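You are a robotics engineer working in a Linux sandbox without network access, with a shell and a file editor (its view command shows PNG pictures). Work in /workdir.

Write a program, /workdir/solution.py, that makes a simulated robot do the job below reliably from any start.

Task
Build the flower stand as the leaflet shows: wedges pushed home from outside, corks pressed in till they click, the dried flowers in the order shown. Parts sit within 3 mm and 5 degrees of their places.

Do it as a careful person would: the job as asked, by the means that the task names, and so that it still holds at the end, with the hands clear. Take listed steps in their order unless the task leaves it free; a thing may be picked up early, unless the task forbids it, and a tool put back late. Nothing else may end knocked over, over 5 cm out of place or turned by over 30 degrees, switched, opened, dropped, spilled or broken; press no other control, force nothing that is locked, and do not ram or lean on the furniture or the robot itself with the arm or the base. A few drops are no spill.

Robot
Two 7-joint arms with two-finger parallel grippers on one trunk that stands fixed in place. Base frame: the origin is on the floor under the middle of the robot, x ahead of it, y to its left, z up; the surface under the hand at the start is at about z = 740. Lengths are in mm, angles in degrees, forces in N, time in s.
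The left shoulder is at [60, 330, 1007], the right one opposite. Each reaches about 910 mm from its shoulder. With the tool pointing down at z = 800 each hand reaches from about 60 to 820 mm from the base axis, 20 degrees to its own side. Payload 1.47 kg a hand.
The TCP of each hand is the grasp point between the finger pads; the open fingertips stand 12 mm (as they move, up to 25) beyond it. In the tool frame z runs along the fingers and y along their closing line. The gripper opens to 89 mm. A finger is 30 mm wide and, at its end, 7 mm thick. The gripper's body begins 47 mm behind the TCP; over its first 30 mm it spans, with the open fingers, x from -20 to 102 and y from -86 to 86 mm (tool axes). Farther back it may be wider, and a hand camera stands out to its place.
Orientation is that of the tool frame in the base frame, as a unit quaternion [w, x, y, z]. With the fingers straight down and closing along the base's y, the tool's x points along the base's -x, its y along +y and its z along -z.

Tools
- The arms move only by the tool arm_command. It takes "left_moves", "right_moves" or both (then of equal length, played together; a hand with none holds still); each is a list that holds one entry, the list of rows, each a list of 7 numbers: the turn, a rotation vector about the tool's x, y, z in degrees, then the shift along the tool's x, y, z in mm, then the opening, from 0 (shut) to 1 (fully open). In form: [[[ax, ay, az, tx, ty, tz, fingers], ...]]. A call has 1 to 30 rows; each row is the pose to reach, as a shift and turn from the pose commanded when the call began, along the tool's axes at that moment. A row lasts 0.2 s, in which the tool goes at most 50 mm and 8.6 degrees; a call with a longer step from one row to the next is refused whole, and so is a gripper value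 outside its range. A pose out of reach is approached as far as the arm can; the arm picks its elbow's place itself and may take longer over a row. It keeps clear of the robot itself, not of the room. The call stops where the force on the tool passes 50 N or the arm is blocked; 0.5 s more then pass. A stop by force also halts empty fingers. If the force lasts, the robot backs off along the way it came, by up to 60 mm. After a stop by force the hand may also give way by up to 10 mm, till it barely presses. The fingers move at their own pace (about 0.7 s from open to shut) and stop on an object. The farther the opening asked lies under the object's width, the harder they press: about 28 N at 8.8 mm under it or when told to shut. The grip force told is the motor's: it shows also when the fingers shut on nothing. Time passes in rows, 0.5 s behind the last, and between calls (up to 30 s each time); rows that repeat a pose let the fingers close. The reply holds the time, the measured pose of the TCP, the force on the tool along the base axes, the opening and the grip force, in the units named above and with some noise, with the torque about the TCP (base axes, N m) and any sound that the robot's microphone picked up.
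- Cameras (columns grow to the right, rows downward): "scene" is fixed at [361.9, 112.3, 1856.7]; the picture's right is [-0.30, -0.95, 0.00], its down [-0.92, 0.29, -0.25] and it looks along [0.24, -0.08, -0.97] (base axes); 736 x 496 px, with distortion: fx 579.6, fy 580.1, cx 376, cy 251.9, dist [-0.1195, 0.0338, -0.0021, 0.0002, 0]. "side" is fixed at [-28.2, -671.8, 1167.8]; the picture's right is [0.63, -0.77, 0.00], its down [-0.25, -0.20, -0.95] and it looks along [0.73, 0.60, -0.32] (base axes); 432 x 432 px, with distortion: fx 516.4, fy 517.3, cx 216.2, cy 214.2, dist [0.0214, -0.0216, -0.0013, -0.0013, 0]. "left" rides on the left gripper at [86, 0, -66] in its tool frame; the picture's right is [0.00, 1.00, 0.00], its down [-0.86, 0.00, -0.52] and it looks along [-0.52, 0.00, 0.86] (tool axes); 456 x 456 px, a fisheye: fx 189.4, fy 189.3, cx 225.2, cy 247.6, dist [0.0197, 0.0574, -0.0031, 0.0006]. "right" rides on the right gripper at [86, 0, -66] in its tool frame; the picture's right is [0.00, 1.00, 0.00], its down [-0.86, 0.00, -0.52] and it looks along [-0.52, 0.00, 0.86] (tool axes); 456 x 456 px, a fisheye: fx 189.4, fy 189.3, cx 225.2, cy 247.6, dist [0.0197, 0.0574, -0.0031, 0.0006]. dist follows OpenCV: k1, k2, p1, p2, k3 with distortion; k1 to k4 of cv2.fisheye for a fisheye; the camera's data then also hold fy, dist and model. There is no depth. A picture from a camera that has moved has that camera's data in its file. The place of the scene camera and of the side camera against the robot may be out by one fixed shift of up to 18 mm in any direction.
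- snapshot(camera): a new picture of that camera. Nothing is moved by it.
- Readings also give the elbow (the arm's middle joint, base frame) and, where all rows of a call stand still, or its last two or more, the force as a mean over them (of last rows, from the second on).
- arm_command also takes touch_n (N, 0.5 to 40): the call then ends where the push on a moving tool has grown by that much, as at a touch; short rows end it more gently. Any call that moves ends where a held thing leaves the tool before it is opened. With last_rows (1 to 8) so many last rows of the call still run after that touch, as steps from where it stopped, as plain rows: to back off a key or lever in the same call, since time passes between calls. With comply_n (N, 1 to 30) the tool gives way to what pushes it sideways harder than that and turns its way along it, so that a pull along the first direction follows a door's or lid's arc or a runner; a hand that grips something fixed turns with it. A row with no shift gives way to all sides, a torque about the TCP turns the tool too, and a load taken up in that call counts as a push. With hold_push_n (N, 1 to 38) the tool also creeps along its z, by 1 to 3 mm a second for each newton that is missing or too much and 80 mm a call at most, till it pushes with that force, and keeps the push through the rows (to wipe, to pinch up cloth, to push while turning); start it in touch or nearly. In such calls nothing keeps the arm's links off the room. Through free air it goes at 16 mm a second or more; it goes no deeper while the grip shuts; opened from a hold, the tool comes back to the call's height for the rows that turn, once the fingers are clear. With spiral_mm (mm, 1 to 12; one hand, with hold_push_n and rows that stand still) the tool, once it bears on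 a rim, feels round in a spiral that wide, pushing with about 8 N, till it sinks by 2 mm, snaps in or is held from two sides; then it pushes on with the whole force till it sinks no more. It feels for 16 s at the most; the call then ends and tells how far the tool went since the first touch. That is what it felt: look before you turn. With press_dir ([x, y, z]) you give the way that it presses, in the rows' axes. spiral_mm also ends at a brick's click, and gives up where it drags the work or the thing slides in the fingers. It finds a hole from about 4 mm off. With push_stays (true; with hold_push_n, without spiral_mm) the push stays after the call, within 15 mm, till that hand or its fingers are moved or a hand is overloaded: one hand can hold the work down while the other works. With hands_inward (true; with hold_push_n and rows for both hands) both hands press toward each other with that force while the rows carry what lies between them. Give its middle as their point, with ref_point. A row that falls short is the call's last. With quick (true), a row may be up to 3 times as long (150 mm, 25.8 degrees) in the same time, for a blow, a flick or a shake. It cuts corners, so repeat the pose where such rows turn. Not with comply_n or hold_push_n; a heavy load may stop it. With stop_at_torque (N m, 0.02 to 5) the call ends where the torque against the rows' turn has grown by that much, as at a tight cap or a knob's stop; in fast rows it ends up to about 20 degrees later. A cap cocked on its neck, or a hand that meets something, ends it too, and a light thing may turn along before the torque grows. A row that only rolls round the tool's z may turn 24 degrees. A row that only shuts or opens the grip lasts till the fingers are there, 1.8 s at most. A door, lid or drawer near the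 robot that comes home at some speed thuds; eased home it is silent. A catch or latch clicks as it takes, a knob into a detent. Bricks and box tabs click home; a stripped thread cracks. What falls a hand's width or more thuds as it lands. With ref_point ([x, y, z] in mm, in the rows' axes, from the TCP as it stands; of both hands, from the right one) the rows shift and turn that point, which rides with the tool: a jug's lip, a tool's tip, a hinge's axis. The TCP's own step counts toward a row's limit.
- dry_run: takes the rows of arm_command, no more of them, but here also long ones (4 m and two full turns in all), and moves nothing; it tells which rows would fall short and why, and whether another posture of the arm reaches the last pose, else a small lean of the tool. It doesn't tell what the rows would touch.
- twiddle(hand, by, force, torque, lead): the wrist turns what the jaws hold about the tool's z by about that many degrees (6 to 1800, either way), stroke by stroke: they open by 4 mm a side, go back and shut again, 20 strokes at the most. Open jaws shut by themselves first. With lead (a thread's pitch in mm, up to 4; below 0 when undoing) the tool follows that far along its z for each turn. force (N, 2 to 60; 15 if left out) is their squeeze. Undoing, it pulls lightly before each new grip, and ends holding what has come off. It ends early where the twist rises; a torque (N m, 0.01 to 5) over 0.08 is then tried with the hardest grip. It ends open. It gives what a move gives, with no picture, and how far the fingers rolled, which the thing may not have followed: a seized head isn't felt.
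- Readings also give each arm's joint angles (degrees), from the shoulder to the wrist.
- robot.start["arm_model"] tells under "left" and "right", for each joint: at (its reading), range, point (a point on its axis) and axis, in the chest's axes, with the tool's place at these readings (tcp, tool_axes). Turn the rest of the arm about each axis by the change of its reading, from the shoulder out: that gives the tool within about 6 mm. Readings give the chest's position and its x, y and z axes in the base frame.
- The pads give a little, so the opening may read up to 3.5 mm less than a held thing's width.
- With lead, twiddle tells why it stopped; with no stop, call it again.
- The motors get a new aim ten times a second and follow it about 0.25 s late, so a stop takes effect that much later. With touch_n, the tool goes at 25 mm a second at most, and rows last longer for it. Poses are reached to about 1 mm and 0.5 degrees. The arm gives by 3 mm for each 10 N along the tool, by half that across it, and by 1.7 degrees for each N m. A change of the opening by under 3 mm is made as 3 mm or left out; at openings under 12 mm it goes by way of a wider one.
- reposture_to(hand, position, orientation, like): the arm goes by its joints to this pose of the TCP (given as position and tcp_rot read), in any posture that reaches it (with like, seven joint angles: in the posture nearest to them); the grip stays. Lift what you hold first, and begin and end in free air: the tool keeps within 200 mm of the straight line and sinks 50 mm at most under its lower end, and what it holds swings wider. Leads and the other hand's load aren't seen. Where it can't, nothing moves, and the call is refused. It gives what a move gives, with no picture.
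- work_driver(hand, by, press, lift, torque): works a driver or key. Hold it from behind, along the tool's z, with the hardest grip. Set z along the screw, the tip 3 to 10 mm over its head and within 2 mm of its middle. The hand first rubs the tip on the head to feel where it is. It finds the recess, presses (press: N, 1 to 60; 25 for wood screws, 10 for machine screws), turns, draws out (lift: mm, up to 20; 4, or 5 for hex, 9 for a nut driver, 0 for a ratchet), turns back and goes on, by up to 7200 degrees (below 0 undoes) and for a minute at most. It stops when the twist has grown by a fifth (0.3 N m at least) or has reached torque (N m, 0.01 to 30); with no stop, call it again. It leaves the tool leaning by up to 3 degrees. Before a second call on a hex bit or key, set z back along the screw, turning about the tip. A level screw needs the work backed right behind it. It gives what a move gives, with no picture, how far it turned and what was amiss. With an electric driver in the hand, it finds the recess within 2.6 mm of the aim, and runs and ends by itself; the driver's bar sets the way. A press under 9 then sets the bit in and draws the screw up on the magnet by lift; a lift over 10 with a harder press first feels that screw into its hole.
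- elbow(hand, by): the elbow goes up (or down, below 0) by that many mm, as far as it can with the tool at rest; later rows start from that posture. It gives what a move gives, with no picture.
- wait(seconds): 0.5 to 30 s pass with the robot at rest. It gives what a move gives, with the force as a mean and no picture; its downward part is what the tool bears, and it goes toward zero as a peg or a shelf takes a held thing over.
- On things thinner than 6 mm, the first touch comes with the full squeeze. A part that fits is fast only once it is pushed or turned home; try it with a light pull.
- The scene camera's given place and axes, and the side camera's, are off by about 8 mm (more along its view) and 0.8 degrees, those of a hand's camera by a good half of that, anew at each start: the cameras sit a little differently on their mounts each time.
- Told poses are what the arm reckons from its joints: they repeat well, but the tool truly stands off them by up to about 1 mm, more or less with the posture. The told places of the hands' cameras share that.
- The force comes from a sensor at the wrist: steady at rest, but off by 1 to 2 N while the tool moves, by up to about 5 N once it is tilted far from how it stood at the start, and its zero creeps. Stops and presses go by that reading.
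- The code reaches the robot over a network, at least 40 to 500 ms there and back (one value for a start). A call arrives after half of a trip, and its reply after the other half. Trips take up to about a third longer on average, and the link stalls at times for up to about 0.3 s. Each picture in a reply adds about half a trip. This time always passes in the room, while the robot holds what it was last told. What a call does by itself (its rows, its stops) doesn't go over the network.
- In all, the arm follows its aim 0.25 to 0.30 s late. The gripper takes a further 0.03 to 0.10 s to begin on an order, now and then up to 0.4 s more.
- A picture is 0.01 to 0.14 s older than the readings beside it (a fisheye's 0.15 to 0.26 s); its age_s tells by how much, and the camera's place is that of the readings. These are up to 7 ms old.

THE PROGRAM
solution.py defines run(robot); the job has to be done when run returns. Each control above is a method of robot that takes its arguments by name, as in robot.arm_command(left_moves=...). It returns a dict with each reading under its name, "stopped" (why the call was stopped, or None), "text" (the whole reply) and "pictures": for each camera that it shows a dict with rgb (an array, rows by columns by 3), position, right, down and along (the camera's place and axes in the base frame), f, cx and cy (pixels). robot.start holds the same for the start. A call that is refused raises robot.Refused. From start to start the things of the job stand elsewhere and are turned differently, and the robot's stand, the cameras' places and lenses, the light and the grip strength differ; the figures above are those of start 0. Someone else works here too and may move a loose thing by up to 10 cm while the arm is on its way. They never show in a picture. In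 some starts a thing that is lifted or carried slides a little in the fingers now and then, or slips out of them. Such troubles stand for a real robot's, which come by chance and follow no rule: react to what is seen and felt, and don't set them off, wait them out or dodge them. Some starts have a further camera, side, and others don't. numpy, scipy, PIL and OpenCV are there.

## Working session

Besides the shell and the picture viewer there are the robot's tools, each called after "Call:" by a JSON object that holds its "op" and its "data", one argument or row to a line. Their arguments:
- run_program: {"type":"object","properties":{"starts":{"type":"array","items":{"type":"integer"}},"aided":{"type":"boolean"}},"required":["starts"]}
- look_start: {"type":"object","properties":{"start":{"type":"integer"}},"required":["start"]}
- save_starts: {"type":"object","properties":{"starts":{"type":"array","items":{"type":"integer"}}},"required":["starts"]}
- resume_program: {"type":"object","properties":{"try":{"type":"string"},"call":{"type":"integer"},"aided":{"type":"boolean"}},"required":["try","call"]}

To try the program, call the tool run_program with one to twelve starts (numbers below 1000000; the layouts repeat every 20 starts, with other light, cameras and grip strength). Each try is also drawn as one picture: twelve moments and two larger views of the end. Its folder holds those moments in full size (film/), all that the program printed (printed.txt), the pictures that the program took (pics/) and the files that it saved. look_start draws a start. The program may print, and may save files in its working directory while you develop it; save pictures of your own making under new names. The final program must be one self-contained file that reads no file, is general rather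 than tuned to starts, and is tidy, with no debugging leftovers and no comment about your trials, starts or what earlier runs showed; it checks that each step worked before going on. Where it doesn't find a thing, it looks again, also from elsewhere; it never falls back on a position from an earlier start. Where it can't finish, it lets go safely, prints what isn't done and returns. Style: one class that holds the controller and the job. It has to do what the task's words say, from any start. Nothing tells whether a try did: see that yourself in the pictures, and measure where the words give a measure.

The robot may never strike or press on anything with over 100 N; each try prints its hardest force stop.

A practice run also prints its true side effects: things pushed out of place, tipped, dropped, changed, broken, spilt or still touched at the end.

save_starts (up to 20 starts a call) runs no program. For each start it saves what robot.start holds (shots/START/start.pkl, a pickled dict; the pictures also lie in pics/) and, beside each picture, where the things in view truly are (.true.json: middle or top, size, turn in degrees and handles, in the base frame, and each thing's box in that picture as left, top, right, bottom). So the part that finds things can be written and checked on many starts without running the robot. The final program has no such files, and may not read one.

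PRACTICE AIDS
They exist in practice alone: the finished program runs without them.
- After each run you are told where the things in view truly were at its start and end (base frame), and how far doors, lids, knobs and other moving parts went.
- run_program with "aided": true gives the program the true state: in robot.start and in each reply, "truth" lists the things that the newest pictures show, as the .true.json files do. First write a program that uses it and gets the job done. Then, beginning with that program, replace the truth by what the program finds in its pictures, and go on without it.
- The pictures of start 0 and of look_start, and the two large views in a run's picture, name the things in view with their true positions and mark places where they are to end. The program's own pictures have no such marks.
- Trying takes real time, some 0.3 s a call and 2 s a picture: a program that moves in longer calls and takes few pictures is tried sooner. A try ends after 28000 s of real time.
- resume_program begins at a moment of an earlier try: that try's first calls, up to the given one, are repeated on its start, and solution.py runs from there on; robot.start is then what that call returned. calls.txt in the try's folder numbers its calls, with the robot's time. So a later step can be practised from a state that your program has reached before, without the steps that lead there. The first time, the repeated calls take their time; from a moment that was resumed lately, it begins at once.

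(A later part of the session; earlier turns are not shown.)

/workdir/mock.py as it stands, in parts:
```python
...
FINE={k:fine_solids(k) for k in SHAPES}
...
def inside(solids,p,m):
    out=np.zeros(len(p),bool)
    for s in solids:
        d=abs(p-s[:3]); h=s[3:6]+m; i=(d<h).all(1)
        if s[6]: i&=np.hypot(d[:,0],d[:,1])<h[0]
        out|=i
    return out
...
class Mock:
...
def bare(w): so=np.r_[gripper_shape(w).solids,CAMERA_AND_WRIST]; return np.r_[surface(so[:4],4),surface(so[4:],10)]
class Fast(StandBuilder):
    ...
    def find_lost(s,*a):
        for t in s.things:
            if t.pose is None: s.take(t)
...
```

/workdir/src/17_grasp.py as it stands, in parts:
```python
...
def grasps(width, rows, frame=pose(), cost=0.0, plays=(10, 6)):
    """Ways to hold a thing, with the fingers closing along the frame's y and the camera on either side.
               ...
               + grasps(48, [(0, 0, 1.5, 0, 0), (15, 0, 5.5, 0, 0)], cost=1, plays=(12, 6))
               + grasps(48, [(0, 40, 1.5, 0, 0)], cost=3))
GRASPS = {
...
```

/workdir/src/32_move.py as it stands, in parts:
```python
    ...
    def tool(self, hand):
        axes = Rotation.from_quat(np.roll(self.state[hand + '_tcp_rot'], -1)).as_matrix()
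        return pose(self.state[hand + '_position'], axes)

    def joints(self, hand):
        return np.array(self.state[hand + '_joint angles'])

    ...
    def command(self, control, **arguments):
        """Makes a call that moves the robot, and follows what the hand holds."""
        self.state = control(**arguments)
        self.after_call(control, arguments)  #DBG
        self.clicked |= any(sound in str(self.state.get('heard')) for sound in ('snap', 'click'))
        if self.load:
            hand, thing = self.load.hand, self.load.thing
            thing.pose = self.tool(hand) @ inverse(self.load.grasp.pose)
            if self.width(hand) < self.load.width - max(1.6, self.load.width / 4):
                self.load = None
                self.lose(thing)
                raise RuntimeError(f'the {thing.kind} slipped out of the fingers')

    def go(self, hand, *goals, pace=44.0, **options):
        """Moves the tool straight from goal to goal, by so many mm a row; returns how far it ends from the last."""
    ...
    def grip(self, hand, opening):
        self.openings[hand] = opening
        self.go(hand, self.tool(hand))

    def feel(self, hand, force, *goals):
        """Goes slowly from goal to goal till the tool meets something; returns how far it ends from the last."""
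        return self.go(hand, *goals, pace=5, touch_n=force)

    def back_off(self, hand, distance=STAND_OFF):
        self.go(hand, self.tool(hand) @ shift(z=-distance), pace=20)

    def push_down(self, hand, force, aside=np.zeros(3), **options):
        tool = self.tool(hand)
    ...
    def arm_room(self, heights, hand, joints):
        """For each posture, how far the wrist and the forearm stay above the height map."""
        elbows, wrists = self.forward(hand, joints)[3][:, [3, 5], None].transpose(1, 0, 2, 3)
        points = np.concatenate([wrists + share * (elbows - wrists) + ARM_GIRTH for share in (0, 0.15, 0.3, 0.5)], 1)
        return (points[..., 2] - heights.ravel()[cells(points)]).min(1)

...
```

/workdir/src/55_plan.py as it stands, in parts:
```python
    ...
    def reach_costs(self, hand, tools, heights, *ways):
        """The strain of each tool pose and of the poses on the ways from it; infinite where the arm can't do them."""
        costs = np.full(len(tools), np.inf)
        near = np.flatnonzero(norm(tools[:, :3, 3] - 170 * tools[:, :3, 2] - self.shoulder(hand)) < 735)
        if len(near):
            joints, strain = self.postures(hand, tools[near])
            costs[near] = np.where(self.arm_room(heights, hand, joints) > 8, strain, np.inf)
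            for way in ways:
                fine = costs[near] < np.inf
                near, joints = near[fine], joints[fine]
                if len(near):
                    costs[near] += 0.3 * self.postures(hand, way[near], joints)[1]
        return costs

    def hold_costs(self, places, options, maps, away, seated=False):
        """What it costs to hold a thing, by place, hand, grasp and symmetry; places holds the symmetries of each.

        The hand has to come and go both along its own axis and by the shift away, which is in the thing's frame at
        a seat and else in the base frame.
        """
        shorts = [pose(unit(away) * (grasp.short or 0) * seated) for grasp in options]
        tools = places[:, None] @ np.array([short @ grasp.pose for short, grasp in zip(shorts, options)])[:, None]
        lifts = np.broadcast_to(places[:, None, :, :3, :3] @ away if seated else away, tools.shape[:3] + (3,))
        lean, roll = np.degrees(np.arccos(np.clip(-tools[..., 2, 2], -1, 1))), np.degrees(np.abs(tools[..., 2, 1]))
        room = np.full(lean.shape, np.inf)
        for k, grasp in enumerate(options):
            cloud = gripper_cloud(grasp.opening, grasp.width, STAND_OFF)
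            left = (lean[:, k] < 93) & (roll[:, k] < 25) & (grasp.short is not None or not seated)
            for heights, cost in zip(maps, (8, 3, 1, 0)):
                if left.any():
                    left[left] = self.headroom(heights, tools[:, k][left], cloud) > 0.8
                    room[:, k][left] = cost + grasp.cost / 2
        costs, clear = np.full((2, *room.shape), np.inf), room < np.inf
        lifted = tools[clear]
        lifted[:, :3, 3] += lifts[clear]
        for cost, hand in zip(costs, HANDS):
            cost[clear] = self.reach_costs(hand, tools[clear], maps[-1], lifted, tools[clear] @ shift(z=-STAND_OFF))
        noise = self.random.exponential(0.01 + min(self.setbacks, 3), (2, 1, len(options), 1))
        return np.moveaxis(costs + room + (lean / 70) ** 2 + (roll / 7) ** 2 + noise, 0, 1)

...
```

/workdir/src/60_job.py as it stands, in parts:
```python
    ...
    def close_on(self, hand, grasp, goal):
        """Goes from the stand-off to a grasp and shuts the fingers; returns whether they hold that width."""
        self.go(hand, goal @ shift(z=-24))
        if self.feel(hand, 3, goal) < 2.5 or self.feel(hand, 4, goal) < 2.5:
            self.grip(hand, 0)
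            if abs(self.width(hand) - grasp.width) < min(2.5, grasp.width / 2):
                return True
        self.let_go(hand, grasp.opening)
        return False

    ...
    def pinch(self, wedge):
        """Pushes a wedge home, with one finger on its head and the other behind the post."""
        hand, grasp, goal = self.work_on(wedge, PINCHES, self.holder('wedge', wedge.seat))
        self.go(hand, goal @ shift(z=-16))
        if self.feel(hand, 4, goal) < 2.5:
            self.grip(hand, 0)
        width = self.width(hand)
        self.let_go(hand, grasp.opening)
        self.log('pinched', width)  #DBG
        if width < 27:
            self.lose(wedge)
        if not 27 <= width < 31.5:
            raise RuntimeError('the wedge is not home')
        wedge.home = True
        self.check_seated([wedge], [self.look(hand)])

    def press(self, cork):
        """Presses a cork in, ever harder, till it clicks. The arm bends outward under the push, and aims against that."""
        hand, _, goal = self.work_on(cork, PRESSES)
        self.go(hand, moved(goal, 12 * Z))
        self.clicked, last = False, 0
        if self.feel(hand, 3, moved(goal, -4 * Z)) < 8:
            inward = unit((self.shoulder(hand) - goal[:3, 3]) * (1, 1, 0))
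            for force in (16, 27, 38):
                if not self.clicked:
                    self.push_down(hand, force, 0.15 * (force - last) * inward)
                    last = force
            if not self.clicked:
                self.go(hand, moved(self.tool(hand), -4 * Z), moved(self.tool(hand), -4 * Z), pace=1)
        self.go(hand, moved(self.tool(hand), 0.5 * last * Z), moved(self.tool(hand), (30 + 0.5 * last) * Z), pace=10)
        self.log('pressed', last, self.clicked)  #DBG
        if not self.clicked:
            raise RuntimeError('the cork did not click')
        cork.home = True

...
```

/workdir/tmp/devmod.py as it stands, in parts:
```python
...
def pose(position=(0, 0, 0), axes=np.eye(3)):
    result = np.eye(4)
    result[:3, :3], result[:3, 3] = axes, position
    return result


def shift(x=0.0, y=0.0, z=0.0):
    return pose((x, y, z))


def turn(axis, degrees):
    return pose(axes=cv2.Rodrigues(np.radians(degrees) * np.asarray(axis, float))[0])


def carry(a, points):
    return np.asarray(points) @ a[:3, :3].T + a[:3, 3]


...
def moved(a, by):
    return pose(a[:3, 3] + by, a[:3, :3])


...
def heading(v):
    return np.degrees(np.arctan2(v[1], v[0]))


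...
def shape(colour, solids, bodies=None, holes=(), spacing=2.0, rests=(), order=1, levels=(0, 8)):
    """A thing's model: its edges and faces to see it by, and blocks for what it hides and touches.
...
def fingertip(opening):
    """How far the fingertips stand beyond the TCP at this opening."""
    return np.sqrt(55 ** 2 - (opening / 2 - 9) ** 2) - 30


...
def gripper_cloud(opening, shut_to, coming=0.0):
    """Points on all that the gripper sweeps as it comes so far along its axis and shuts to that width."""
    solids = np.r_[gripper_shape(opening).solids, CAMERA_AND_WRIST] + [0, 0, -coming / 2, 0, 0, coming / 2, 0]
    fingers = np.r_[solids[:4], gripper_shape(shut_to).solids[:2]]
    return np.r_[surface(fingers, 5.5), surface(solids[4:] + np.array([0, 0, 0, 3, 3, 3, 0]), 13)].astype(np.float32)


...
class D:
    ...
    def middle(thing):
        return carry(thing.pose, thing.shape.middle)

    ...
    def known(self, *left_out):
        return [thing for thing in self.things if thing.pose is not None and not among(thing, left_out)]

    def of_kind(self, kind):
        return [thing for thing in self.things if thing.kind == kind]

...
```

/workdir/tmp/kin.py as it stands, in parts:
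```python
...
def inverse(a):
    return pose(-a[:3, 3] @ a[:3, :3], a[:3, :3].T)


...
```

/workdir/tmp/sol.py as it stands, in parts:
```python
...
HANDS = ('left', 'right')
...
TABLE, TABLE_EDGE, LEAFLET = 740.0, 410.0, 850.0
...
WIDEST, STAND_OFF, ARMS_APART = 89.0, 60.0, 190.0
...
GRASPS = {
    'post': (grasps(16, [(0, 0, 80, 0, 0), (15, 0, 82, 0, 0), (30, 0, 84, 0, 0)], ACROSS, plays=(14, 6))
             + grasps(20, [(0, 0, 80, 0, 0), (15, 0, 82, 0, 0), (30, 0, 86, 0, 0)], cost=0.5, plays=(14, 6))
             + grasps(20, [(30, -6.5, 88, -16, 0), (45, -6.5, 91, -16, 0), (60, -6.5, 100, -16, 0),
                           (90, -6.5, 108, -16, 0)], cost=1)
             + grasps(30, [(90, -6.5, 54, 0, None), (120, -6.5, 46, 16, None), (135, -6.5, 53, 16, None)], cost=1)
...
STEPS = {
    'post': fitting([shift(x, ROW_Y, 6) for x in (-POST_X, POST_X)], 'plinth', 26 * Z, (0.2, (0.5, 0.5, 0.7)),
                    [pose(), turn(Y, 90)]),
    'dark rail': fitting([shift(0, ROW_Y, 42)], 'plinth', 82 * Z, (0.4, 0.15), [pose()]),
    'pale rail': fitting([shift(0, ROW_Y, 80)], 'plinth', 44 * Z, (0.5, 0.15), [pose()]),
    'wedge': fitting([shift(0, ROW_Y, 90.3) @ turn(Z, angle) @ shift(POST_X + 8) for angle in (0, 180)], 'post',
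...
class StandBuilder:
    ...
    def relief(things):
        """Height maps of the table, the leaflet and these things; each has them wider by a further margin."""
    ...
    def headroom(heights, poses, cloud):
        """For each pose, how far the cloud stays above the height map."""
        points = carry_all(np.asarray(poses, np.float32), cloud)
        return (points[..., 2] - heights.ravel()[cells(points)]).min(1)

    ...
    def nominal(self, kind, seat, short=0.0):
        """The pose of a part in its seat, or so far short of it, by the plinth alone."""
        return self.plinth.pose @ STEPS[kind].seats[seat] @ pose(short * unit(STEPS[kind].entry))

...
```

```bash
cd /workdir; grep -v '   #' tmp/mock0/log.txt | head -30; grep -v '   #' tmp/mock7/log.txt | grep -v 'MOCK\|check\|lowered'| cut -c1-150; sed -n 1,130p tmp/mock7/log.txt | cut -c1-130 | tail -100
```

```text
  36.2 PLAN post left seat 1 cost 0.0 grasp 0 [601. 281. 802.] 
  59.5 lowered post left 3.5
  62.3 check post 1.00/1.00
  62.3 drag left [575.  46.] 175 [526.  33.] -67
  77.6 check post 1.00/1.00
  77.6 PLAN post left seat 0 cost 0.0 grasp 0 [739. 157. 794.] 
  96.2 lowered post left 3.1
  98.8 check post 1.00/1.00
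  98.8 PLAN dark rail left seat 0 cost 0.1 grasp 4 [668. 418. 761.] 
 118.3 lowered dark rail left 3.5
 121.1 check dark 1.00/1.00
 121.1 PLAN pale rail left seat 0 cost 0.0 grasp 0 [641. 338. 761.] 
 138.6 lowered pale rail left 3.3
 141.4 check pale 1.00/1.00
 191.9 PLAN wedge right seat 0 cost 4.7 grasp 14 [ 500. -188.  758.] 
 218.2 wedge out 16.8 0
 222.7 check wedg 1.00/1.00
 227.6 check wedg 1.00/1.00
 231.9 MOCK HIT gripper/wedge [586. -61. 869.]
 234.5 pinched 30
 234.5 check wedg 1.00/1.00
 234.5 PLAN wedge right seat 1 cost 10.6 grasp 13 [ 457. -297.  750.] 
 252.9 wedge out 16.9 0
 257.4 check wedg 1.00/1.00
 262.3 check wedg 1.00/1.00
 269.4 pinched 30
 269.4 check wedg 1.00/1.00
 307.9 PLAN tube right seat 0 cost 2.2 grasp 15 [ 530. -444.  753.] 
 342.4 lowered tube left 0.2
 345.0 check tube 1.00/1.00
  54.1 PLAN post left seat 0 cost 0.0 grasp 0 [596. 315. 802.] 
  73.9 drag left [679. 122.] 38 [548. 122.] -43
  90.8 PLAN post left seat None cost 18.7 grasp 48 [813. 334. 748.] park [ 454. -327.  748.]
 151.7 PLAN post right seat 1 cost 2.3 grasp 30 [ 443. -380.  748.] 
 174.7 drag right [548. 122.] -43 [533. 127.] -44
 191.6 PLAN dark rail left seat 0 cost 0.1 grasp 4 [608. 490. 761.] 
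 222.0 PLAN pale rail left seat 0 cost 0.0 grasp 2 [604. 405. 761.] 
 281.1 PLAN wedge right seat 1 cost 6.1 grasp 18 [ 523. -287.  758.] 
 298.3 wedge out 16.8 0
 314.8 pinched 30
 314.8 PLAN wedge right seat 0 cost 8.2 grasp 18 [ 516. -142.  758.] 
 344.3 wedge out 17.2 0
 372.1 pinched 30
 396.0 PLAN tube left seat 2 cost 0.0 grasp 2 [461. -95. 794.] 
 438.1 PLAN tube right seat 1 cost 0.0 grasp 2 [ 598. -230.  794.] 
 469.8 PLAN tube right seat 0 cost 2.0 grasp 2 [ 745. -221.  786.] 
 497.1 PLAN tube left seat None cost 19.9 grasp 21 [493.  18. 752.] park [548.   5. 752.]
 551.0 PLAN tube right seat 3 cost 5.8 grasp 12 [503.  12. 752.] 
 638.4 PLAN cork right seat 1 cost 0.0 grasp 0 [ 482. -283.  759.] 
 675.3 pressed 27 True
 675.3 PLAN cork right seat 3 cost 9.5 grasp 10 [ 712. -284.  753.] 
 726.3 pressed 27 True
 726.3 PLAN cork right seat 0 cost 9.6 grasp 10 [ 577. -292.  753.] 
 778.4 pressed 27 True
 778.4 PLAN cork right seat 2 cost 16.8 grasp 15 [595. -32. 753.] 
 834.0 pressed 27 True
 834.0 PLAN lavender left seat 0 cost 3.1 grasp 2 [ 697. -180.  890.] 
 868.6 PLAN billy button left seat 0 cost 3.3 grasp 2 [690. -69. 879.] 
 908.3 PLAN globe amaranth right seat 0 cost 3.2 grasp 2 [ 700. -236.  879.] 
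 946.6 PLAN bunny tail right seat 0 cost 3.1 grasp 2 [ 693. -124.  886.] 
 972.9 PLAN sign left seat 0 cost 1.4 grasp 2 [ 493. -167.  763.] 
  60.7    #30 l rows1 [596.4 315.2 877. ] lean 0 J [ 14  19 -14 109   5  53 -83] F [0, 0, 0] w 30.0  
  62.6    #31 l rows5 touch_n=3 [596.6 315.1 852.7] lean 0 J [ 14  21 -13 110   6  50 -84] F [0, 0, 0] w 30.0  
  63.7    #32 l rows1 [596.6 315.2 852.5] lean 0 J [ 14  21 -13 110   6  50 -84] F [0, 0, 0] w 16.0  
  65.4    #33 l rows4 [596.4 315.1 897.2] lean 0 J [ 14  17 -14 108   5  56 -83] F [0, 0, 0] w 16.0  
  68.5    #34 l rows11 [585.7  71.5 876.3] lean 0 J [ 35  27 -10  96   5  57 -29] F [0, 0, 0] w 16.0  
  68.5    #35 look left
  71.2    #36 l rows7 touch_n=5 [585.7  71.5 850.6] lean 0 J [ 34  30 -10  98   6  53 -30] F [0, 0, 0] w 16.0 force changed: seat 
  71.2 lowered post left 3.3
  72.4    #37 l rows1 [585.7  71.5 850.4] lean 0 J [ 34  29 -10  97   6  54 -29] F [0, 0, 0] w 30.0  
  73.9    #38 l rows3 [585.7  71.5 910.4] lean 0 J [ 35  25 -10  93   5  62 -29] F [0, 0, 0] w 30.0  
  73.9    #39 look left
  73.9 check post 1.00/1.00
  73.9 drag left [679. 122.] 38 [548. 122.] -43
  79.0    #40 l rows17 [585.7  71.6 910.8] lean 0 J [ 46  27 -24  93  12  63  57] F [0, 0, 0] w 32.0  
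  79.0    #41 look left
  80.5    #42 l rows1 [585.9  71.6 874.7] lean 0 J [ 46  29 -24  96  13  58  56] F [0, 0, 0] w 32.0  
  82.4    #43 l rows5 touch_n=3 [585.8  71.5 850.7] lean 0 J [ 46  31 -23  97  14  55  55] F [0, 0, 0] w 32.0  
  83.5    #44 l rows1 [585.8  71.7 850.3] lean 0 J [ 46  31 -23  97  14  55  55] F [0, 0, 0] w 20.0  
  88.0    #45 l rows18 [483.5 205.8 850.3] lean 0 J [ 36   5 -20 132   2  43 -28] F [0, 0, 0] w 20.0  
  89.1    #46 l rows1 [483.4 205.8 850.4] lean 0 J [ 36   5 -20 133   2  43 -28] F [0, 0, 0] w 32.0  
  90.8    #47 l rows4 [483.4 205.7 910.3] lean 0 J [ 36  -2 -20 128  -1  53 -26] F [0, 0, 0] w 32.0  
  90.8    #48 look left
  90.8 check post 1.00/1.00
  90.8 PLAN post left seat None cost 18.7 grasp 48 [813. 334. 748.] park [ 454. -327.  748.]
 104.5    #49 l repost [769.6 357.7 812.7] lean 45 J [-29  47  32  97  46   8 -86] F [0, 0, 0] w 32.0  
 104.5    #50 look left
 106.0    #51 l rows1 [791.9 345.7 787.2] lean 45 J [-25  53  30  90  44   7 -85] F [0, 0, 0] w 40.0  
 107.9    #52 l rows5 touch_n=3 [807.  337.5 770.5] lean 45 J [-22  57  28  85  43   7 -83] F [0, 0, 0] w 40.0  
 109.0    #53 l rows1 [807.  337.6 770.4] lean 45 J [-22  57  28  85  43   7 -83] F [0, 0, 0] w 30.0  
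 110.7    #54 l rows4 [807.  337.3 815.5] lean 45 J [-20  51  25  87  43  11 -79] F [0, 0, 0] w 30.0  
 115.1    #55 r rows17 [ 260.1 -480.  1080.2] lean 0 J [-12 -47 -15 135 -11  91  12] F [0, 0, 0] w 89.0  
 119.6    #56 l rows18 [ 710.4 -105.8  971.4] lean 45 J [ 14  45  24  70  24  34 -60] F [0, 0, 0] w 30.0  
 124.1    #57 l rows18 [ 444.9 -372.7  795.5] lean 45 J [ 39  69  31  60  16  28 -70] F [0, 0, 0] w 30.0  
 126.2    #58 l rows7 touch_n=3 [ 444.9 -372.5  770.2] lean 45 J [ 40  72  32  58  16  27 -72] F [0, 0, 0] w 30.0 force changed: l
 127.3    #59 l rows1 [ 444.9 -372.6  770.4] lean 45 J [ 40  72  32  58  16  27 -72] F [0, 0, 0] w 40.0  
 129.0    #60 l rows4 [ 453.7 -331.2  812.8] lean 45 J [ 32  61  34  74  18  25 -74] F [0, 0, 0] w 40.0  
 130.9    #61 l rows4 [ 453.8 -331.3  912.7] lean 45 J [ 32  51  33  73  18  33 -67] F [0, 0, 0] w 40.0  
 134.5    #62 l repost [ 260.  480. 1080.] lean 0 J [-37 -45   0 135   0  90  -2] F [0, 0, 0] w 40.0  
 139.6    #63 r rows21 [ 405.5 -411.4  901.4] lean 25 J [-21 -24  -2 156  33  41  93] F [0, 0, 0] w 89.0  
 139.6    #64 look right
 144.8    #65 r rows19 [ 481.3 -411.1  901.2] lean 25 J [-14  14  -2 109  10  80  20] F [0, 0, 0] w 89.0  
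 144.8    #66 look right
 148.6    #67 r rows12 [ 462.9 -406.9  905.4] lean 11 J [-16   1   3 125   5  65 -52] F [0, 0, 0] w 89.0  
 151.7    #68 r rows11 [ 446.8 -399.2  907.9] lean 0 J [ -12  -10    2  138    1   52 -111] F [0, 0, 0] w 89.0  
 151.7    #69 look right
 151.7 PLAN post right seat 1 cost 2.3 grasp 30 [ 443. -380.  748.] 
 155.4    #70 r rows11 [ 426.  -463.5  813. ] lean 45 J [ -29   17  -12  129   46   69 -149] F [0, 0, 0] w 30.0  
 155.4    #71 look right
 156.9    #72 r rows1 [ 431.2 -438.7  787.3] lean 45 J [ -27   19  -10  131   49   64 -151] F [0, 0, 0] w 30.0  
 158.8    #73 r rows5 touch_n=3 [ 434.3 -422.2  770.5] lean 45 J [ -26   21   -8  132   52   61 -152] F [0, 0, 0] w 30.0  
 159.9    #74 r rows1 [ 434.3 -422.3  770.5] lean 45 J [ -26   21   -8  132   52   61 -153] F [0, 0, 0] w 20.0  
 161.6    #75 r rows4 [ 434.4 -422.4  815.4] lean 45 J [ -26   14   -9  133   48   65 -147] F [0, 0, 0] w 20.0  
 163.8    #76 r rows6 [ 434.3 -422.4  965.5] lean 45 J [ -26   -4  -11  128   40   81 -130] F [0, 0, 0] w 20.0  
 167.1    #77 r repost [ 619.9   80.5 1019.7] lean 45 J [ 56  50 -13  46 -35  85 -87] F [0, 0, 0] w 20.0  
 169.4    #78 r rows7 [619.7  80.2 869.5] lean 45 J [ 57  54 -13  63 -37  70 -74] F [0, 0, 0] w 20.0  
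 169.4    #79 look right
 172.1    #80 r rows7 touch_n=5 [619.7  80.5 843.7] lean 45 J [ 56  56 -13  63 -37  68 -72] F [0, 0, 0] w 20.0 force changed: seat
 172.1 lowered post left 3.0
 173.2    #81 r rows1 [619.6  80.7 843.8] lean 45 J [ 56  56 -13  63 -37  68 -72] F [0, 0, 0] w 30.0  
 174.7    #82 r rows3 [588.3 109.2 886.3] lean 45 J [ 60  54 -12  60 -36  75 -73] F [0, 0, 0] w 30.0  
 174.7    #83 look right
 174.7 check post 1.00/1.00
 174.7 drag right [548. 122.] -43 [533. 127.] -44
 180.0    #84 r rows18 [636.2  65.3 910.8] lean 0 J [ 37  56  -7  41   6  82 -15] F [0, 0, 0] w 28.0  
 180.0    #85 look right
 181.5    #86 r rows1 [636.5  65.4 875. ] lean 0 J [ 38  56  -7  48   6  76 -15] F [0, 0, 0] w 28.0  
 183.4    #87 r rows5 touch_n=3 [636.2  65.4 851.3] lean 0 J [ 38  56  -7  51   6  73 -16] F [0, 0, 0] w 28.0  
 184.5    #88 r rows1 [636.2  65.4 851. ] lean 0 J [ 38  56  -7  51   6  73 -16] F [0, 0, 0] w 16.0  
 189.0    #89 r rows18 [620.7  68.4 851.4] lean 0 J [ 40  52  -8  58   6  70 -14] F [0, 0, 0] w 16.0  
 190.1    #90 r rows1 [620.5  68.5 851.6] lean 0 J [ 40  52  -8  58   6  70 -14] F [0, 0, 0] w 28.0  
 191.6    #91 r rows3 [620.9  68.6 911.9] lean 0 J [ 39  51  -8  50   6  79 -14] F [0, 0, 0] w 28.0  
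 191.6    #92 look right
 191.6 check post 1.00/1.00
 191.6 PLAN dark rail left seat 0 cost 0.1 grasp 4 [608. 490. 761.] 
 195.6    #93 l rows13 [586.4 490.8 836.3] lean 15 J [-24  18   6 123   8  26 -28] F [0, 0, 0] w 60.0  
 195.6    #94 look left
 197.1    #95 l rows1 [595.8 490.3 801.4] lean 15 J [-23  23   6 121   8  22 -28] F [0, 0, 0] w 60.0  
 199.0    #96 l rows5 touch_n=3 [601.9 490.1 778.5] lean 15 J [-23  27   6 120   8  19 -28] F [0, 0, 0] w 60.0  
 200.1    #97 l rows1 [601.7 490.3 778.4] lean 15 J [-23  27   6 120   8  19 -28] F [0, 0, 0] w 48.0  
 201.8    #98 l rows4 [601.8 490.3 823.5] lean 15 J [-23  21   5 120   8  25 -27] F [0, 0, 0] w 48.0  
 206.1    #99 r rows16 [ 607.9 -256.  1062.6] lean 3 J [ 22  16 -19  82   8  83 -12] F [0, 0, 0] w 28.0  
 210.0    #100 r rows15 [ 259.8 -480.1 1080.2] lean 0 J [ -1 -50 -21 134 -16  93  19] F [0, 0, 0] w 28.0  
 214.3    #101 l rows17 [540.9 144.2 886.2] lean 15 J [ -4   7  24 128   6  32 -29] F [0, 0, 0] w 48.0  
 214.3    #102 look left
 219.2    #103 l rows18 touch_n=5 [540.5 144.4 804.3] lean 15 J [ -1  18  21 131   0  18 -26] F [0, 0, 0] w 48.0 force changed: se
 219.2 lowered dark rail left 3.1
 220.3    #104 l rows1 [540.5 144.2 804.2] lean 15 J [ -1  18  21 131   0  19 -26] F [0, 0, 0] w 60.0  
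 222.0    #105 l rows4 [529.4 154.8 862.2] lean 15 J [ -5   7  24 132   7  27 -31] F [0, 0, 0] w 60.0  
 222.0    #106 look left
 222.0 check dark 1.00/1.00
 222.0 PLAN pale rail left seat 0 cost 0.0 grasp 2 [604. 405. 761.] 
 225.4    #107 l rows10 [604.  405.1 837.2] lean 0 J [-13  24   6 108  -3  48  -8] F [0, 0, 0] w 60.0  
 225.4    #108 look left
 227.0    #109 l rows1 [603.8 405.2 801.2] lean 0 J [-13  27   5 109  -4  44  -8] F [0, 0, 0] w 60.0  
 228.9    #110 l rows5 touch_n=3 [603.8 405.1 777. ] lean 0 J [-12  30   5 110  -4  40  -8] F [0, 0, 0] w 60.0  
 230.0    #111 l rows1 [603.8 404.8 777.1] lean 0 J [-12  30   5 110  -4  40  -8] F [0, 0, 0] w 48.0  
 231.7    #112 l rows4 [603.7 404.7 822. ] lean 0 J [-13  25   6 109  -3  46  -8] F [0, 0, 0] w 48.0  
 235.6    #113 l rows15 [545.2 139.9 884.7] lean 0 J [  2  16  20 112  -7  53 -17] F [0, 0, 0] w 48.0  
 235.6    #114 look left
 239.1    #115 l rows11 touch_n=5 [545.2 140.1 841.1] lean 0 J [  3  20  20 115  -9  46 -16] F [0, 0, 0] w 48.0 force changed: sea
```

```bash
cd /workdir; cat > tmp/gt.py <<'E'
import sys; sys.path.insert(0,'/workdir')
from mock import *
# self-interference and clearance of every grasp: at the seat (stand built up to that step) and for the thing itself
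m=Mock(0,True,False); b=Fast(m); m.b=b
b.plinth.pose=pose((540,-30,TABLE))@turn(Z,-90)
def room(maps,T,g):
    c=gripper_cloud(g.opening,g.width,STAND_OFF); return ''.join('+' if b.headroom(h,[T],c)[0]>.8 else '-' for h in maps)
for kind,st in STEPS.items():
    things=b.of_kind(kind)
    for k,t in enumerate(things): t.seat=k; t.pose=b.nominal(kind,k)
    t=things[min(1,len(things)-1)]; maps=b.relief(b.known(t)); line=[]
    if kind in ('pale rail','billy button','bunny tail'): continue
    for i,g in enumerate(GRASPS[kind]):
        c=carry(g.pose,np.r_[bare(round(g.width+1.2)),bare(round(g.opening))]); hit=inside(FINE[kind],c,-.1).sum()
        p=carry(inverse(g.pose),t.shape.cloud); k=(abs(p[:,0])<15)&(p[:,2]<fingertip(g.width))&(p[:,2]>fingertip(g.width)-36)&(abs(p[:,1])>g.width/2-.6)
        r='' if g.short is None else '/'.join(room(maps,b.nominal(kind,t.seat,g.short)@s@g.pose,g) for s in t.shape.symmetries[::max(1,len(t.shape.symmetries)//4)][:2])
        line.append(f"{i}:{'HIT%d '%hit if hit else ''}pad{np.ptp(p[k,0]) if k.any() else -1:.0f}x{np.ptp(p[k,2]) if k.any() else -1:.0f} {r}")
    print(kind,' | '.join(line))
E
python3 tmp/gt.py; grep -A22 "PLAN wedge right seat 0" tmp/mock0/log.txt | tail -9 | cut -c1-140
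```

```text
post 0:pad20x26 ++++/++++ | 1:pad20x26 ++++/++++ | 2:pad20x26 ++++/++++ | 3:pad20x26 ++++/++++ | 4:pad25x27 ++++/++++ | 5:pad25x27 ++++/++++ | 6:pad25x27 ++++/++++ | 7:pad25x27 ++++/++++ | 8:pad26x24 ++++/++++ | 9:pad26x24 ++++/++++ | 10:pad26x24 ++++/++++ | 11:pad26x24 ++++/++++ | 12:pad16x24 ++++/++++ | 13:pad16x24 ++++/++++ | 14:pad16x24 ++++/++++ | 15:pad16x24 ++++/++++ | 16:pad22x25 ++++/++++ | 17:pad22x25 ++++/++++ | 18:pad22x25 ++++/++++ | 19:pad22x25 ++++/++++ | 20:pad24x21 ++++/++++ | 21:pad24x21 ++++/++++ | 22:pad24x21 ++++/++++ | 23:pad24x21 ++++/++++ | 24:pad15x23 ++++/++++ | 25:pad15x23 ++++/++++ | 26:pad15x23 ++++/++++ | 27:pad15x23 ++++/++++ | 28:pad18x18 ++++/++++ | 29:pad18x18 ++++/++++ | 30:pad18x18 ++++/++++ | 31:pad18x18 ++++/++++ | 32:pad27x15 ++++/++++ | 33:pad27x15 ++++/++++ | 34:pad27x15 ++++/---- | 35:pad27x15 ++++/---- | 36:pad28x14 ++++/---- | 37:pad28x14 ++++/---- | 38:pad28x14 ----/---- | 39:pad28x14 ----/---- | 40:pad28x14  | 41:pad28x14  | 42:pad28x14  | 43:pad28x14  | 44:pad27x15  | 45:pad27x15  | 46:pad27x15  | 47:pad27x15  | 48:pad18x18  | 49:pad18x18  | 50:pad18x18  | 51:pad18x18  | 52:pad28x23 ++++/++++ | 53:pad28x23 ++++/++++ | 54:pad28x22  | 55:pad28x22 
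dark rail 0:pad28x10 ----/---- | 1:pad28x10 ----/---- | 2:pad28x10 ----/---- | 3:pad28x10 ----/---- | 4:pad29x14 ++++/++++ | 5:pad29x14 ++++/++++ | 6:pad29x14 ----/---- | 7:pad29x14 ----/---- | 8:pad29x17 ----/---- | 9:pad29x17 ----/---- | 10:pad29x17 ----/---- | 11:pad29x17 ----/---- | 12:pad28x8 ----/---- | 13:pad28x8 ----/---- | 14:pad28x8 ----/---- | 15:pad28x8 ----/---- | 16:pad29x8 ++++/++++ | 17:pad29x8 ++++/++++ | 18:pad29x8 ----/---- | 19:pad29x8 ----/---- | 20:pad28x8 ++++/++++ | 21:pad28x8 ++++/++++ | 22:pad28x8 +---/+--- | 23:pad28x8 +---/+---
wedge 0:pad14x12 +--- | 1:pad14x12 +--- | 2:pad14x12 +--- | 3:pad14x12 +--- | 4:pad15x16 ++-- | 5:pad15x16 ++-- | 6:pad15x16 ++-- | 7:pad15x16 ++-- | 8:pad16x13 +--- | 9:pad16x13 +--- | 10:pad16x13 +--- | 11:pad16x13 +--- | 12:pad14x8 +--- | 13:pad14x8 +--- | 14:pad14x13 ++-- | 15:pad14x13 ++-- | 16:pad13x16 +--- | 17:pad13x16 +--- | 18:pad12x13 ++-- | 19:pad12x13 ++-- | 20:pad18x11 +--- | 21:pad18x11 +--- | 22:pad22x12  | 23:pad22x12  | 24:pad29x11  | 25:pad29x11  | 26:pad18x13  | 27:pad18x13  | 28:pad20x16  | 29:pad20x16  | 30:pad22x15  | 31:pad22x15  | 32:pad16x4  | 33:pad16x4  | 34:pad16x4  | 35:pad16x4  | 36:pad18x4  | 37:pad18x4  | 38:pad18x4  | 39:pad18x4  | 40:pad10x4  | 41:pad10x4  | 42:pad10x4  | 43:pad10x4  | 44:pad20x4  | 45:pad20x4  | 46:pad10x4  | 47:pad12x4  | 48:pad26x4  | 49:pad26x4  | 50:pad16x4  | 51:pad16x4  | 52:pad17x4  | 53:pad17x4  | 54:pad18x4  | 55:pad18x4  | 56:pad18x4  | 57:pad18x4  | 58:pad10x4  | 59:pad10x4  | 60:pad10x4  | 61:pad10x4  | 62:pad20x4  | 63:pad20x4  | 64:pad26x4  | 65:pad28x4  | 66:pad12x4  | 67:pad10x4 
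tube 0:pad6x20 ++++/---- | 1:pad6x20 ++++/+--- | 2:pad6x20 ++++/---- | 3:pad6x20 ++++/+--- | 4:pad10x17 ++++/---- | 5:pad10x17 ++++/+--- | 6:pad10x17 ++++/---- | 7:pad10x17 ++++/+--- | 8:pad13x15 ++++/---- | 9:pad13x15 ++++/+--- | 10:pad13x15 ----/---- | 11:pad13x15 ----/+--- | 12:pad14x16 ++--/---- | 13:pad14x16 ----/---- | 14:pad17x13 +---/---- | 15:pad17x13 ----/---- | 16:pad22x11 ----/---- | 17:pad22x11 ----/---- | 18:pad24x6 ----/---- | 19:pad24x6 ----/---- | 20:pad28x6  | 21:pad28x6  | 22:pad25x14  | 23:pad25x14  | 24:pad17x17  | 25:pad17x17 
cork 0:pad8x9 ++++/---- | 1:pad8x9 ++++/---- | 2:pad8x9 ++++/---- | 3:pad8x9 ++++/---- | 4:pad9x8 +++-/---- | 5:pad9x8 +++-/---- | 6:pad9x8 +++-/---- | 7:pad9x8 +++-/---- | 8:pad10x8 ++++/---- | 9:pad10x8 ++++/---- | 10:pad11x9 +---/---- | 11:pad11x9 +---/---- | 12:pad13x8 +---/---- | 13:pad13x8 ----/---- | 14:pad9x10 ----/---- | 15:pad9x10 ----/---- | 16:pad8x9  | 17:pad8x9  | 18:pad9x5  | 19:pad9x5  | 20:pad11x8  | 21:pad11x8 
lavender 0:pad28x2 ----/---- | 1:pad28x2 ----/---- | 2:pad30x10 ----/++++ | 3:pad30x10 ----/++++ | 4:pad26x2 ----/---- | 5:pad26x2 ----/----
globe amaranth 0:pad28x2 ----/---- | 1:pad28x2 ----/---- | 2:pad29x10 +++-/+++- | 3:pad29x10 ----/+++- | 4:pad28x2 ----/---- | 5:pad28x2 ----/----
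sign 0:pad9x13 ---- | 1:pad9x13 ---- | 2:pad9x13 +++- | 3:pad9x13 +++- | 4:pad11x14 ---- | 5:pad11x14 ---- | 6:pad11x14 +++- | 7:pad11x14 +++- | 8:pad14x11 ---- | 9:pad14x11 ---- | 10:pad14x11 +++- | 11:pad14x11 +++- | 12:pad13x10 ++++ | 13:pad13x10 ++++ | 14:pad13x10 ---- | 15:pad13x10 ---- | 16:pad4x16  | 17:pad4x16  | 18:pad26x2  | 19:pad26x2  | 20:pad26x2  | 21:pad26x2 
 218.2    #109 look right
 218.2 wedge out 16.8 0
 219.9    #110 r rows2 touch_n=4 [593.7 -78.7 865.7] lean 15 J [ 34  30  -4  94 -15  59 -75] F [0, 0, 0] w 6.0  
 221.0    #111 r rows1 [593.8 -78.7 865.7] lean 15 J [ 34  30  -4  94 -15  59 -75] F [0, 0, 0] w 16.0  
 222.7    #112 r rows4 [587.6 -64.3 923.6] lean 15 J [ 35  27  -4  88 -14  68 -76] F [0, 0, 0] w 16.0  
 222.7    #113 look right
 222.7 check wedg 1.00/1.00
 227.6    #114 r rows17 [586.8 -61.4 909. ] lean 0 J [ 38  27 -14  92   7  62   0] F [0, 0, 0] w 58.0  
 227.6    #115 look right
```

```bash
cd /workdir; python3 - <<'E'
def sub(f,a,b):
    s=open(f).read(); assert s.count(a)==1,(f,a,s.count(a)); open(f,'w').write(s.replace(a,b))
sub('src/17_grasp.py',"""               + grasps(48, [(0, 40, 1.5, 0, 0)], cost=3))""","""               + grasps(48, [(0, 26, -2, 0, 0), (0, 26, 1.5, 0, 0)], cost=1, plays=(12, 6)))""")
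sub('src/55_plan.py',"room[:, k][left] = cost + grasp.cost / 2","room[:, k][left] = cost * (0.4 if seated else 1) + grasp.cost / 2")
sub('src/55_plan.py',"""            costs[near] = np.where(self.arm_room(heights, hand, joints) > 8, strain, np.inf)
""","""            strain += 0.004 * np.abs(joints - self.joints(hand)).sum(1)
            costs[near] = np.where(self.arm_room(heights, hand, joints) > 8, strain, np.inf)
""")
sub('src/60_job.py',"""        self.go(hand, goal @ shift(z=-24))
        if self.feel(hand, 3, goal) < 2.5 or""","""        if self.feel(hand, 3, goal @ shift(z=-40), goal) < 2.5 or""")
sub('src/60_job.py',"""        self.load = None
        self.grip(hand, opening)
        self.back_off(hand)
""","""        self.load, self.openings[hand], tool = None, opening, self.tool(hand)
        self.go(hand, tool, tool, tool @ shift(z=-STAND_OFF), pace=16)
""")
sub('src/32_move.py',"""    def back_off(self, hand, distance=STAND_OFF):
        self.go(hand, self.tool(hand) @ shift(z=-distance), pace=20)

""","")
sub('src/60_job.py',"""        self.go(hand, goal @ shift(z=-16))
        if self.feel(hand, 4, goal) < 2.5:""","""        if self.feel(hand, 4, goal @ shift(z=-25), goal) < 2.5:""")
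sub('src/60_job.py',"""        self.go(hand, moved(goal, 12 * Z))
        self.clicked, last = False, 0
        if self.feel(hand, 3, moved(goal, -4 * Z)) < 8:""","""        self.clicked, last = False, 0
        if self.feel(hand, 3, moved(goal, 15 * Z), moved(goal, -4 * Z)) < 8:""")
E
cat > tmp/src_costs.py <<'E'
import sys; sys.path.insert(0,'/workdir')
from mock import *
for n in map(int,sys.argv[1:]):
    m=Mock(n,True,False); b=Fast(m); m.b=b; b.find_lost(); out=[]
    for t in b.things:
        if t.kind not in STEPS: continue
        G=GRASPS[t.kind]; spin=heading(t.pose[2]) if len(t.shape.symmetries)>2 else 0
        c=b.hold_costs((t.pose@turn(Z,spin)@t.shape.symmetries)[None],G,b.relief(b.known(t)),60*Z)[0].min(2); ok=np.array([g.short is not None for g in G])
        d=c[:,ok].min()
        if d>5:
            h,g=np.unravel_index(c.argmin(),c.shape)
            out.append(f"{t.kind}{b.middle(t).round().astype(int)} y{heading(t.pose[:,2] if t.pose[2,2]<.9 and t.kind!='wedge' else t.pose[:,0]):.0f} t{np.degrees(np.arccos(min(1,t.pose[2,2]))):.0f}: direct {d:.0f} any {c.min():.0f}({HANDS[h][0]}{g})")
    print(n,' | '.join(out))
E
(python3 tmp/src_costs.py 0 1 3 5 7 9 > tmp/o1.txt & sleep 1; python3 tmp/src_costs.py 12 14 15 16 17 18 > tmp/o2.txt; wait; cat tmp/o1.txt tmp/o2.txt)
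```

```text
0 lavender[ 703 -295  890] y0 t2: direct 11 any 11(l2) | tube[ 779 -112  752] y37 t90: direct inf any inf(l0) | sign[ 500 -270  763] y-90 t0: direct 10 any 10(l3)
1 lavender[ 702 -246  890] y-0 t2: direct inf any inf(l0) | bunny tail[ 703 -189  886] y-0 t2: direct 5 any 5(l2) | cork[595 -89 753] y89 t62: direct 13 any 13(r15) | wedge[ 594 -178  758] y-75 t0: direct inf any inf(l0) | wedge[ 631 -357  750] y36 t0: direct inf any 9(r24) | sign[ 500 -221  763] y-90 t0: direct inf any inf(l0)
3 lavender[ 703 -396  890] y0 t2: direct 20 any 20(r2) | globe amaranth[ 702 -452  879] y0 t2: direct 6 any 6(r3) | bunny tail[ 703 -339  886] y0 t2: direct 15 any 15(r4) | cork[ 600 -405  759] y-29 t0: direct inf any inf(l0) | wedge[ 453 -270  743] y56 t90: direct inf any inf(l0) | sign[ 500 -371  763] y-90 t0: direct 10 any 10(r0)
5 pale rail[658 379 761] y-169 t0: direct inf any inf(l0) | lavender[ 703 -246  890] y-0 t2: direct 7 any 7(l2) | wedge[ 591 -359  743] y-21 t90: direct inf any inf(l0) | wedge[ 747 -160  750] y138 t0: direct inf any inf(l0)
7 post[813 334 748] y-28 t90: direct inf any 2(l44) | lavender[ 697 -180  890] y4 t2: direct 6 any 6(l2) | wedge[ 516 -142  758] y83 t0: direct 6 any 6(r19) | sign[ 493 -167  763] y-86 t0: direct inf any inf(l0)
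9 lavender[ 703 -296  890] y-0 t2: direct 26 any 26(r2) | wedge[ 455 -391  743] y109 t90: direct inf any 1(r32) | wedge[ 673 -300  758] y89 t0: direct inf any inf(l0)
12 post[527   0 748] y-89 t90: direct inf any 1(l40) | lavender[ 703 -396  890] y0 t2: direct 13 any 13(r2) | bunny tail[ 703 -339  886] y0 t2: direct 23 any 23(r2) | tube[ 751 -553  752] y-70 t90: direct inf any inf(l0) | tube[ 742 -363  786] y97 t0: direct 10 any 10(r2) | cork[ 565 -399  759] y-53 t0: direct inf any inf(l0) | wedge[ 449 -357  743] y-54 t90: direct inf any inf(l0) | wedge[ 446 -490  743] y61 t90: direct inf any inf(l0)
14 post[691 190 748] y-107 t90: direct inf any inf(l0) | lavender[ 703 -245  890] y0 t2: direct inf any inf(l0) | bunny tail[ 703 -189  886] y0 t2: direct 37 any 37(r2) | sign[ 500 -220  763] y-90 t0: direct inf any inf(l0)
15 cork[453 -85 753] y53 t62: direct 8 any 8(l15) | wedge[ 460 -282  743] y88 t90: direct inf any inf(l0) | wedge[614 -30 743] y26 t90: direct inf any inf(l0) | sign[ 499 -170  763] y-90 t0: direct inf any 9(r16)
16 lavender[ 704 -297  890] y-0 t2: direct 17 any 17(r4) | tube[ 743 -317  786] y64 t0: direct 10 any 10(r0) | wedge[ 457 -173  747] y-32 t91: direct inf any inf(l0)
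17 post[858 255 748] y0 t90: direct inf any inf(l0) | lavender[ 752 -245  890] y-0 t2: direct 14 any 14(r2) | cork[ 500 -145  753] y63 t62: direct 6 any 6(l15) | wedge[ 573 -236  758] y-94 t0: direct inf any inf(l0) | wedge[706 -92 750] y175 t0: direct 5 any 5(r12)
18 post[811 228 757] y3 t99: direct inf any inf(l0) | lavender[ 702 -296  890] y-0 t2: direct inf any inf(l0) | bunny tail[ 703 -240  886] y-0 t2: direct 40 any 40(r2)
```

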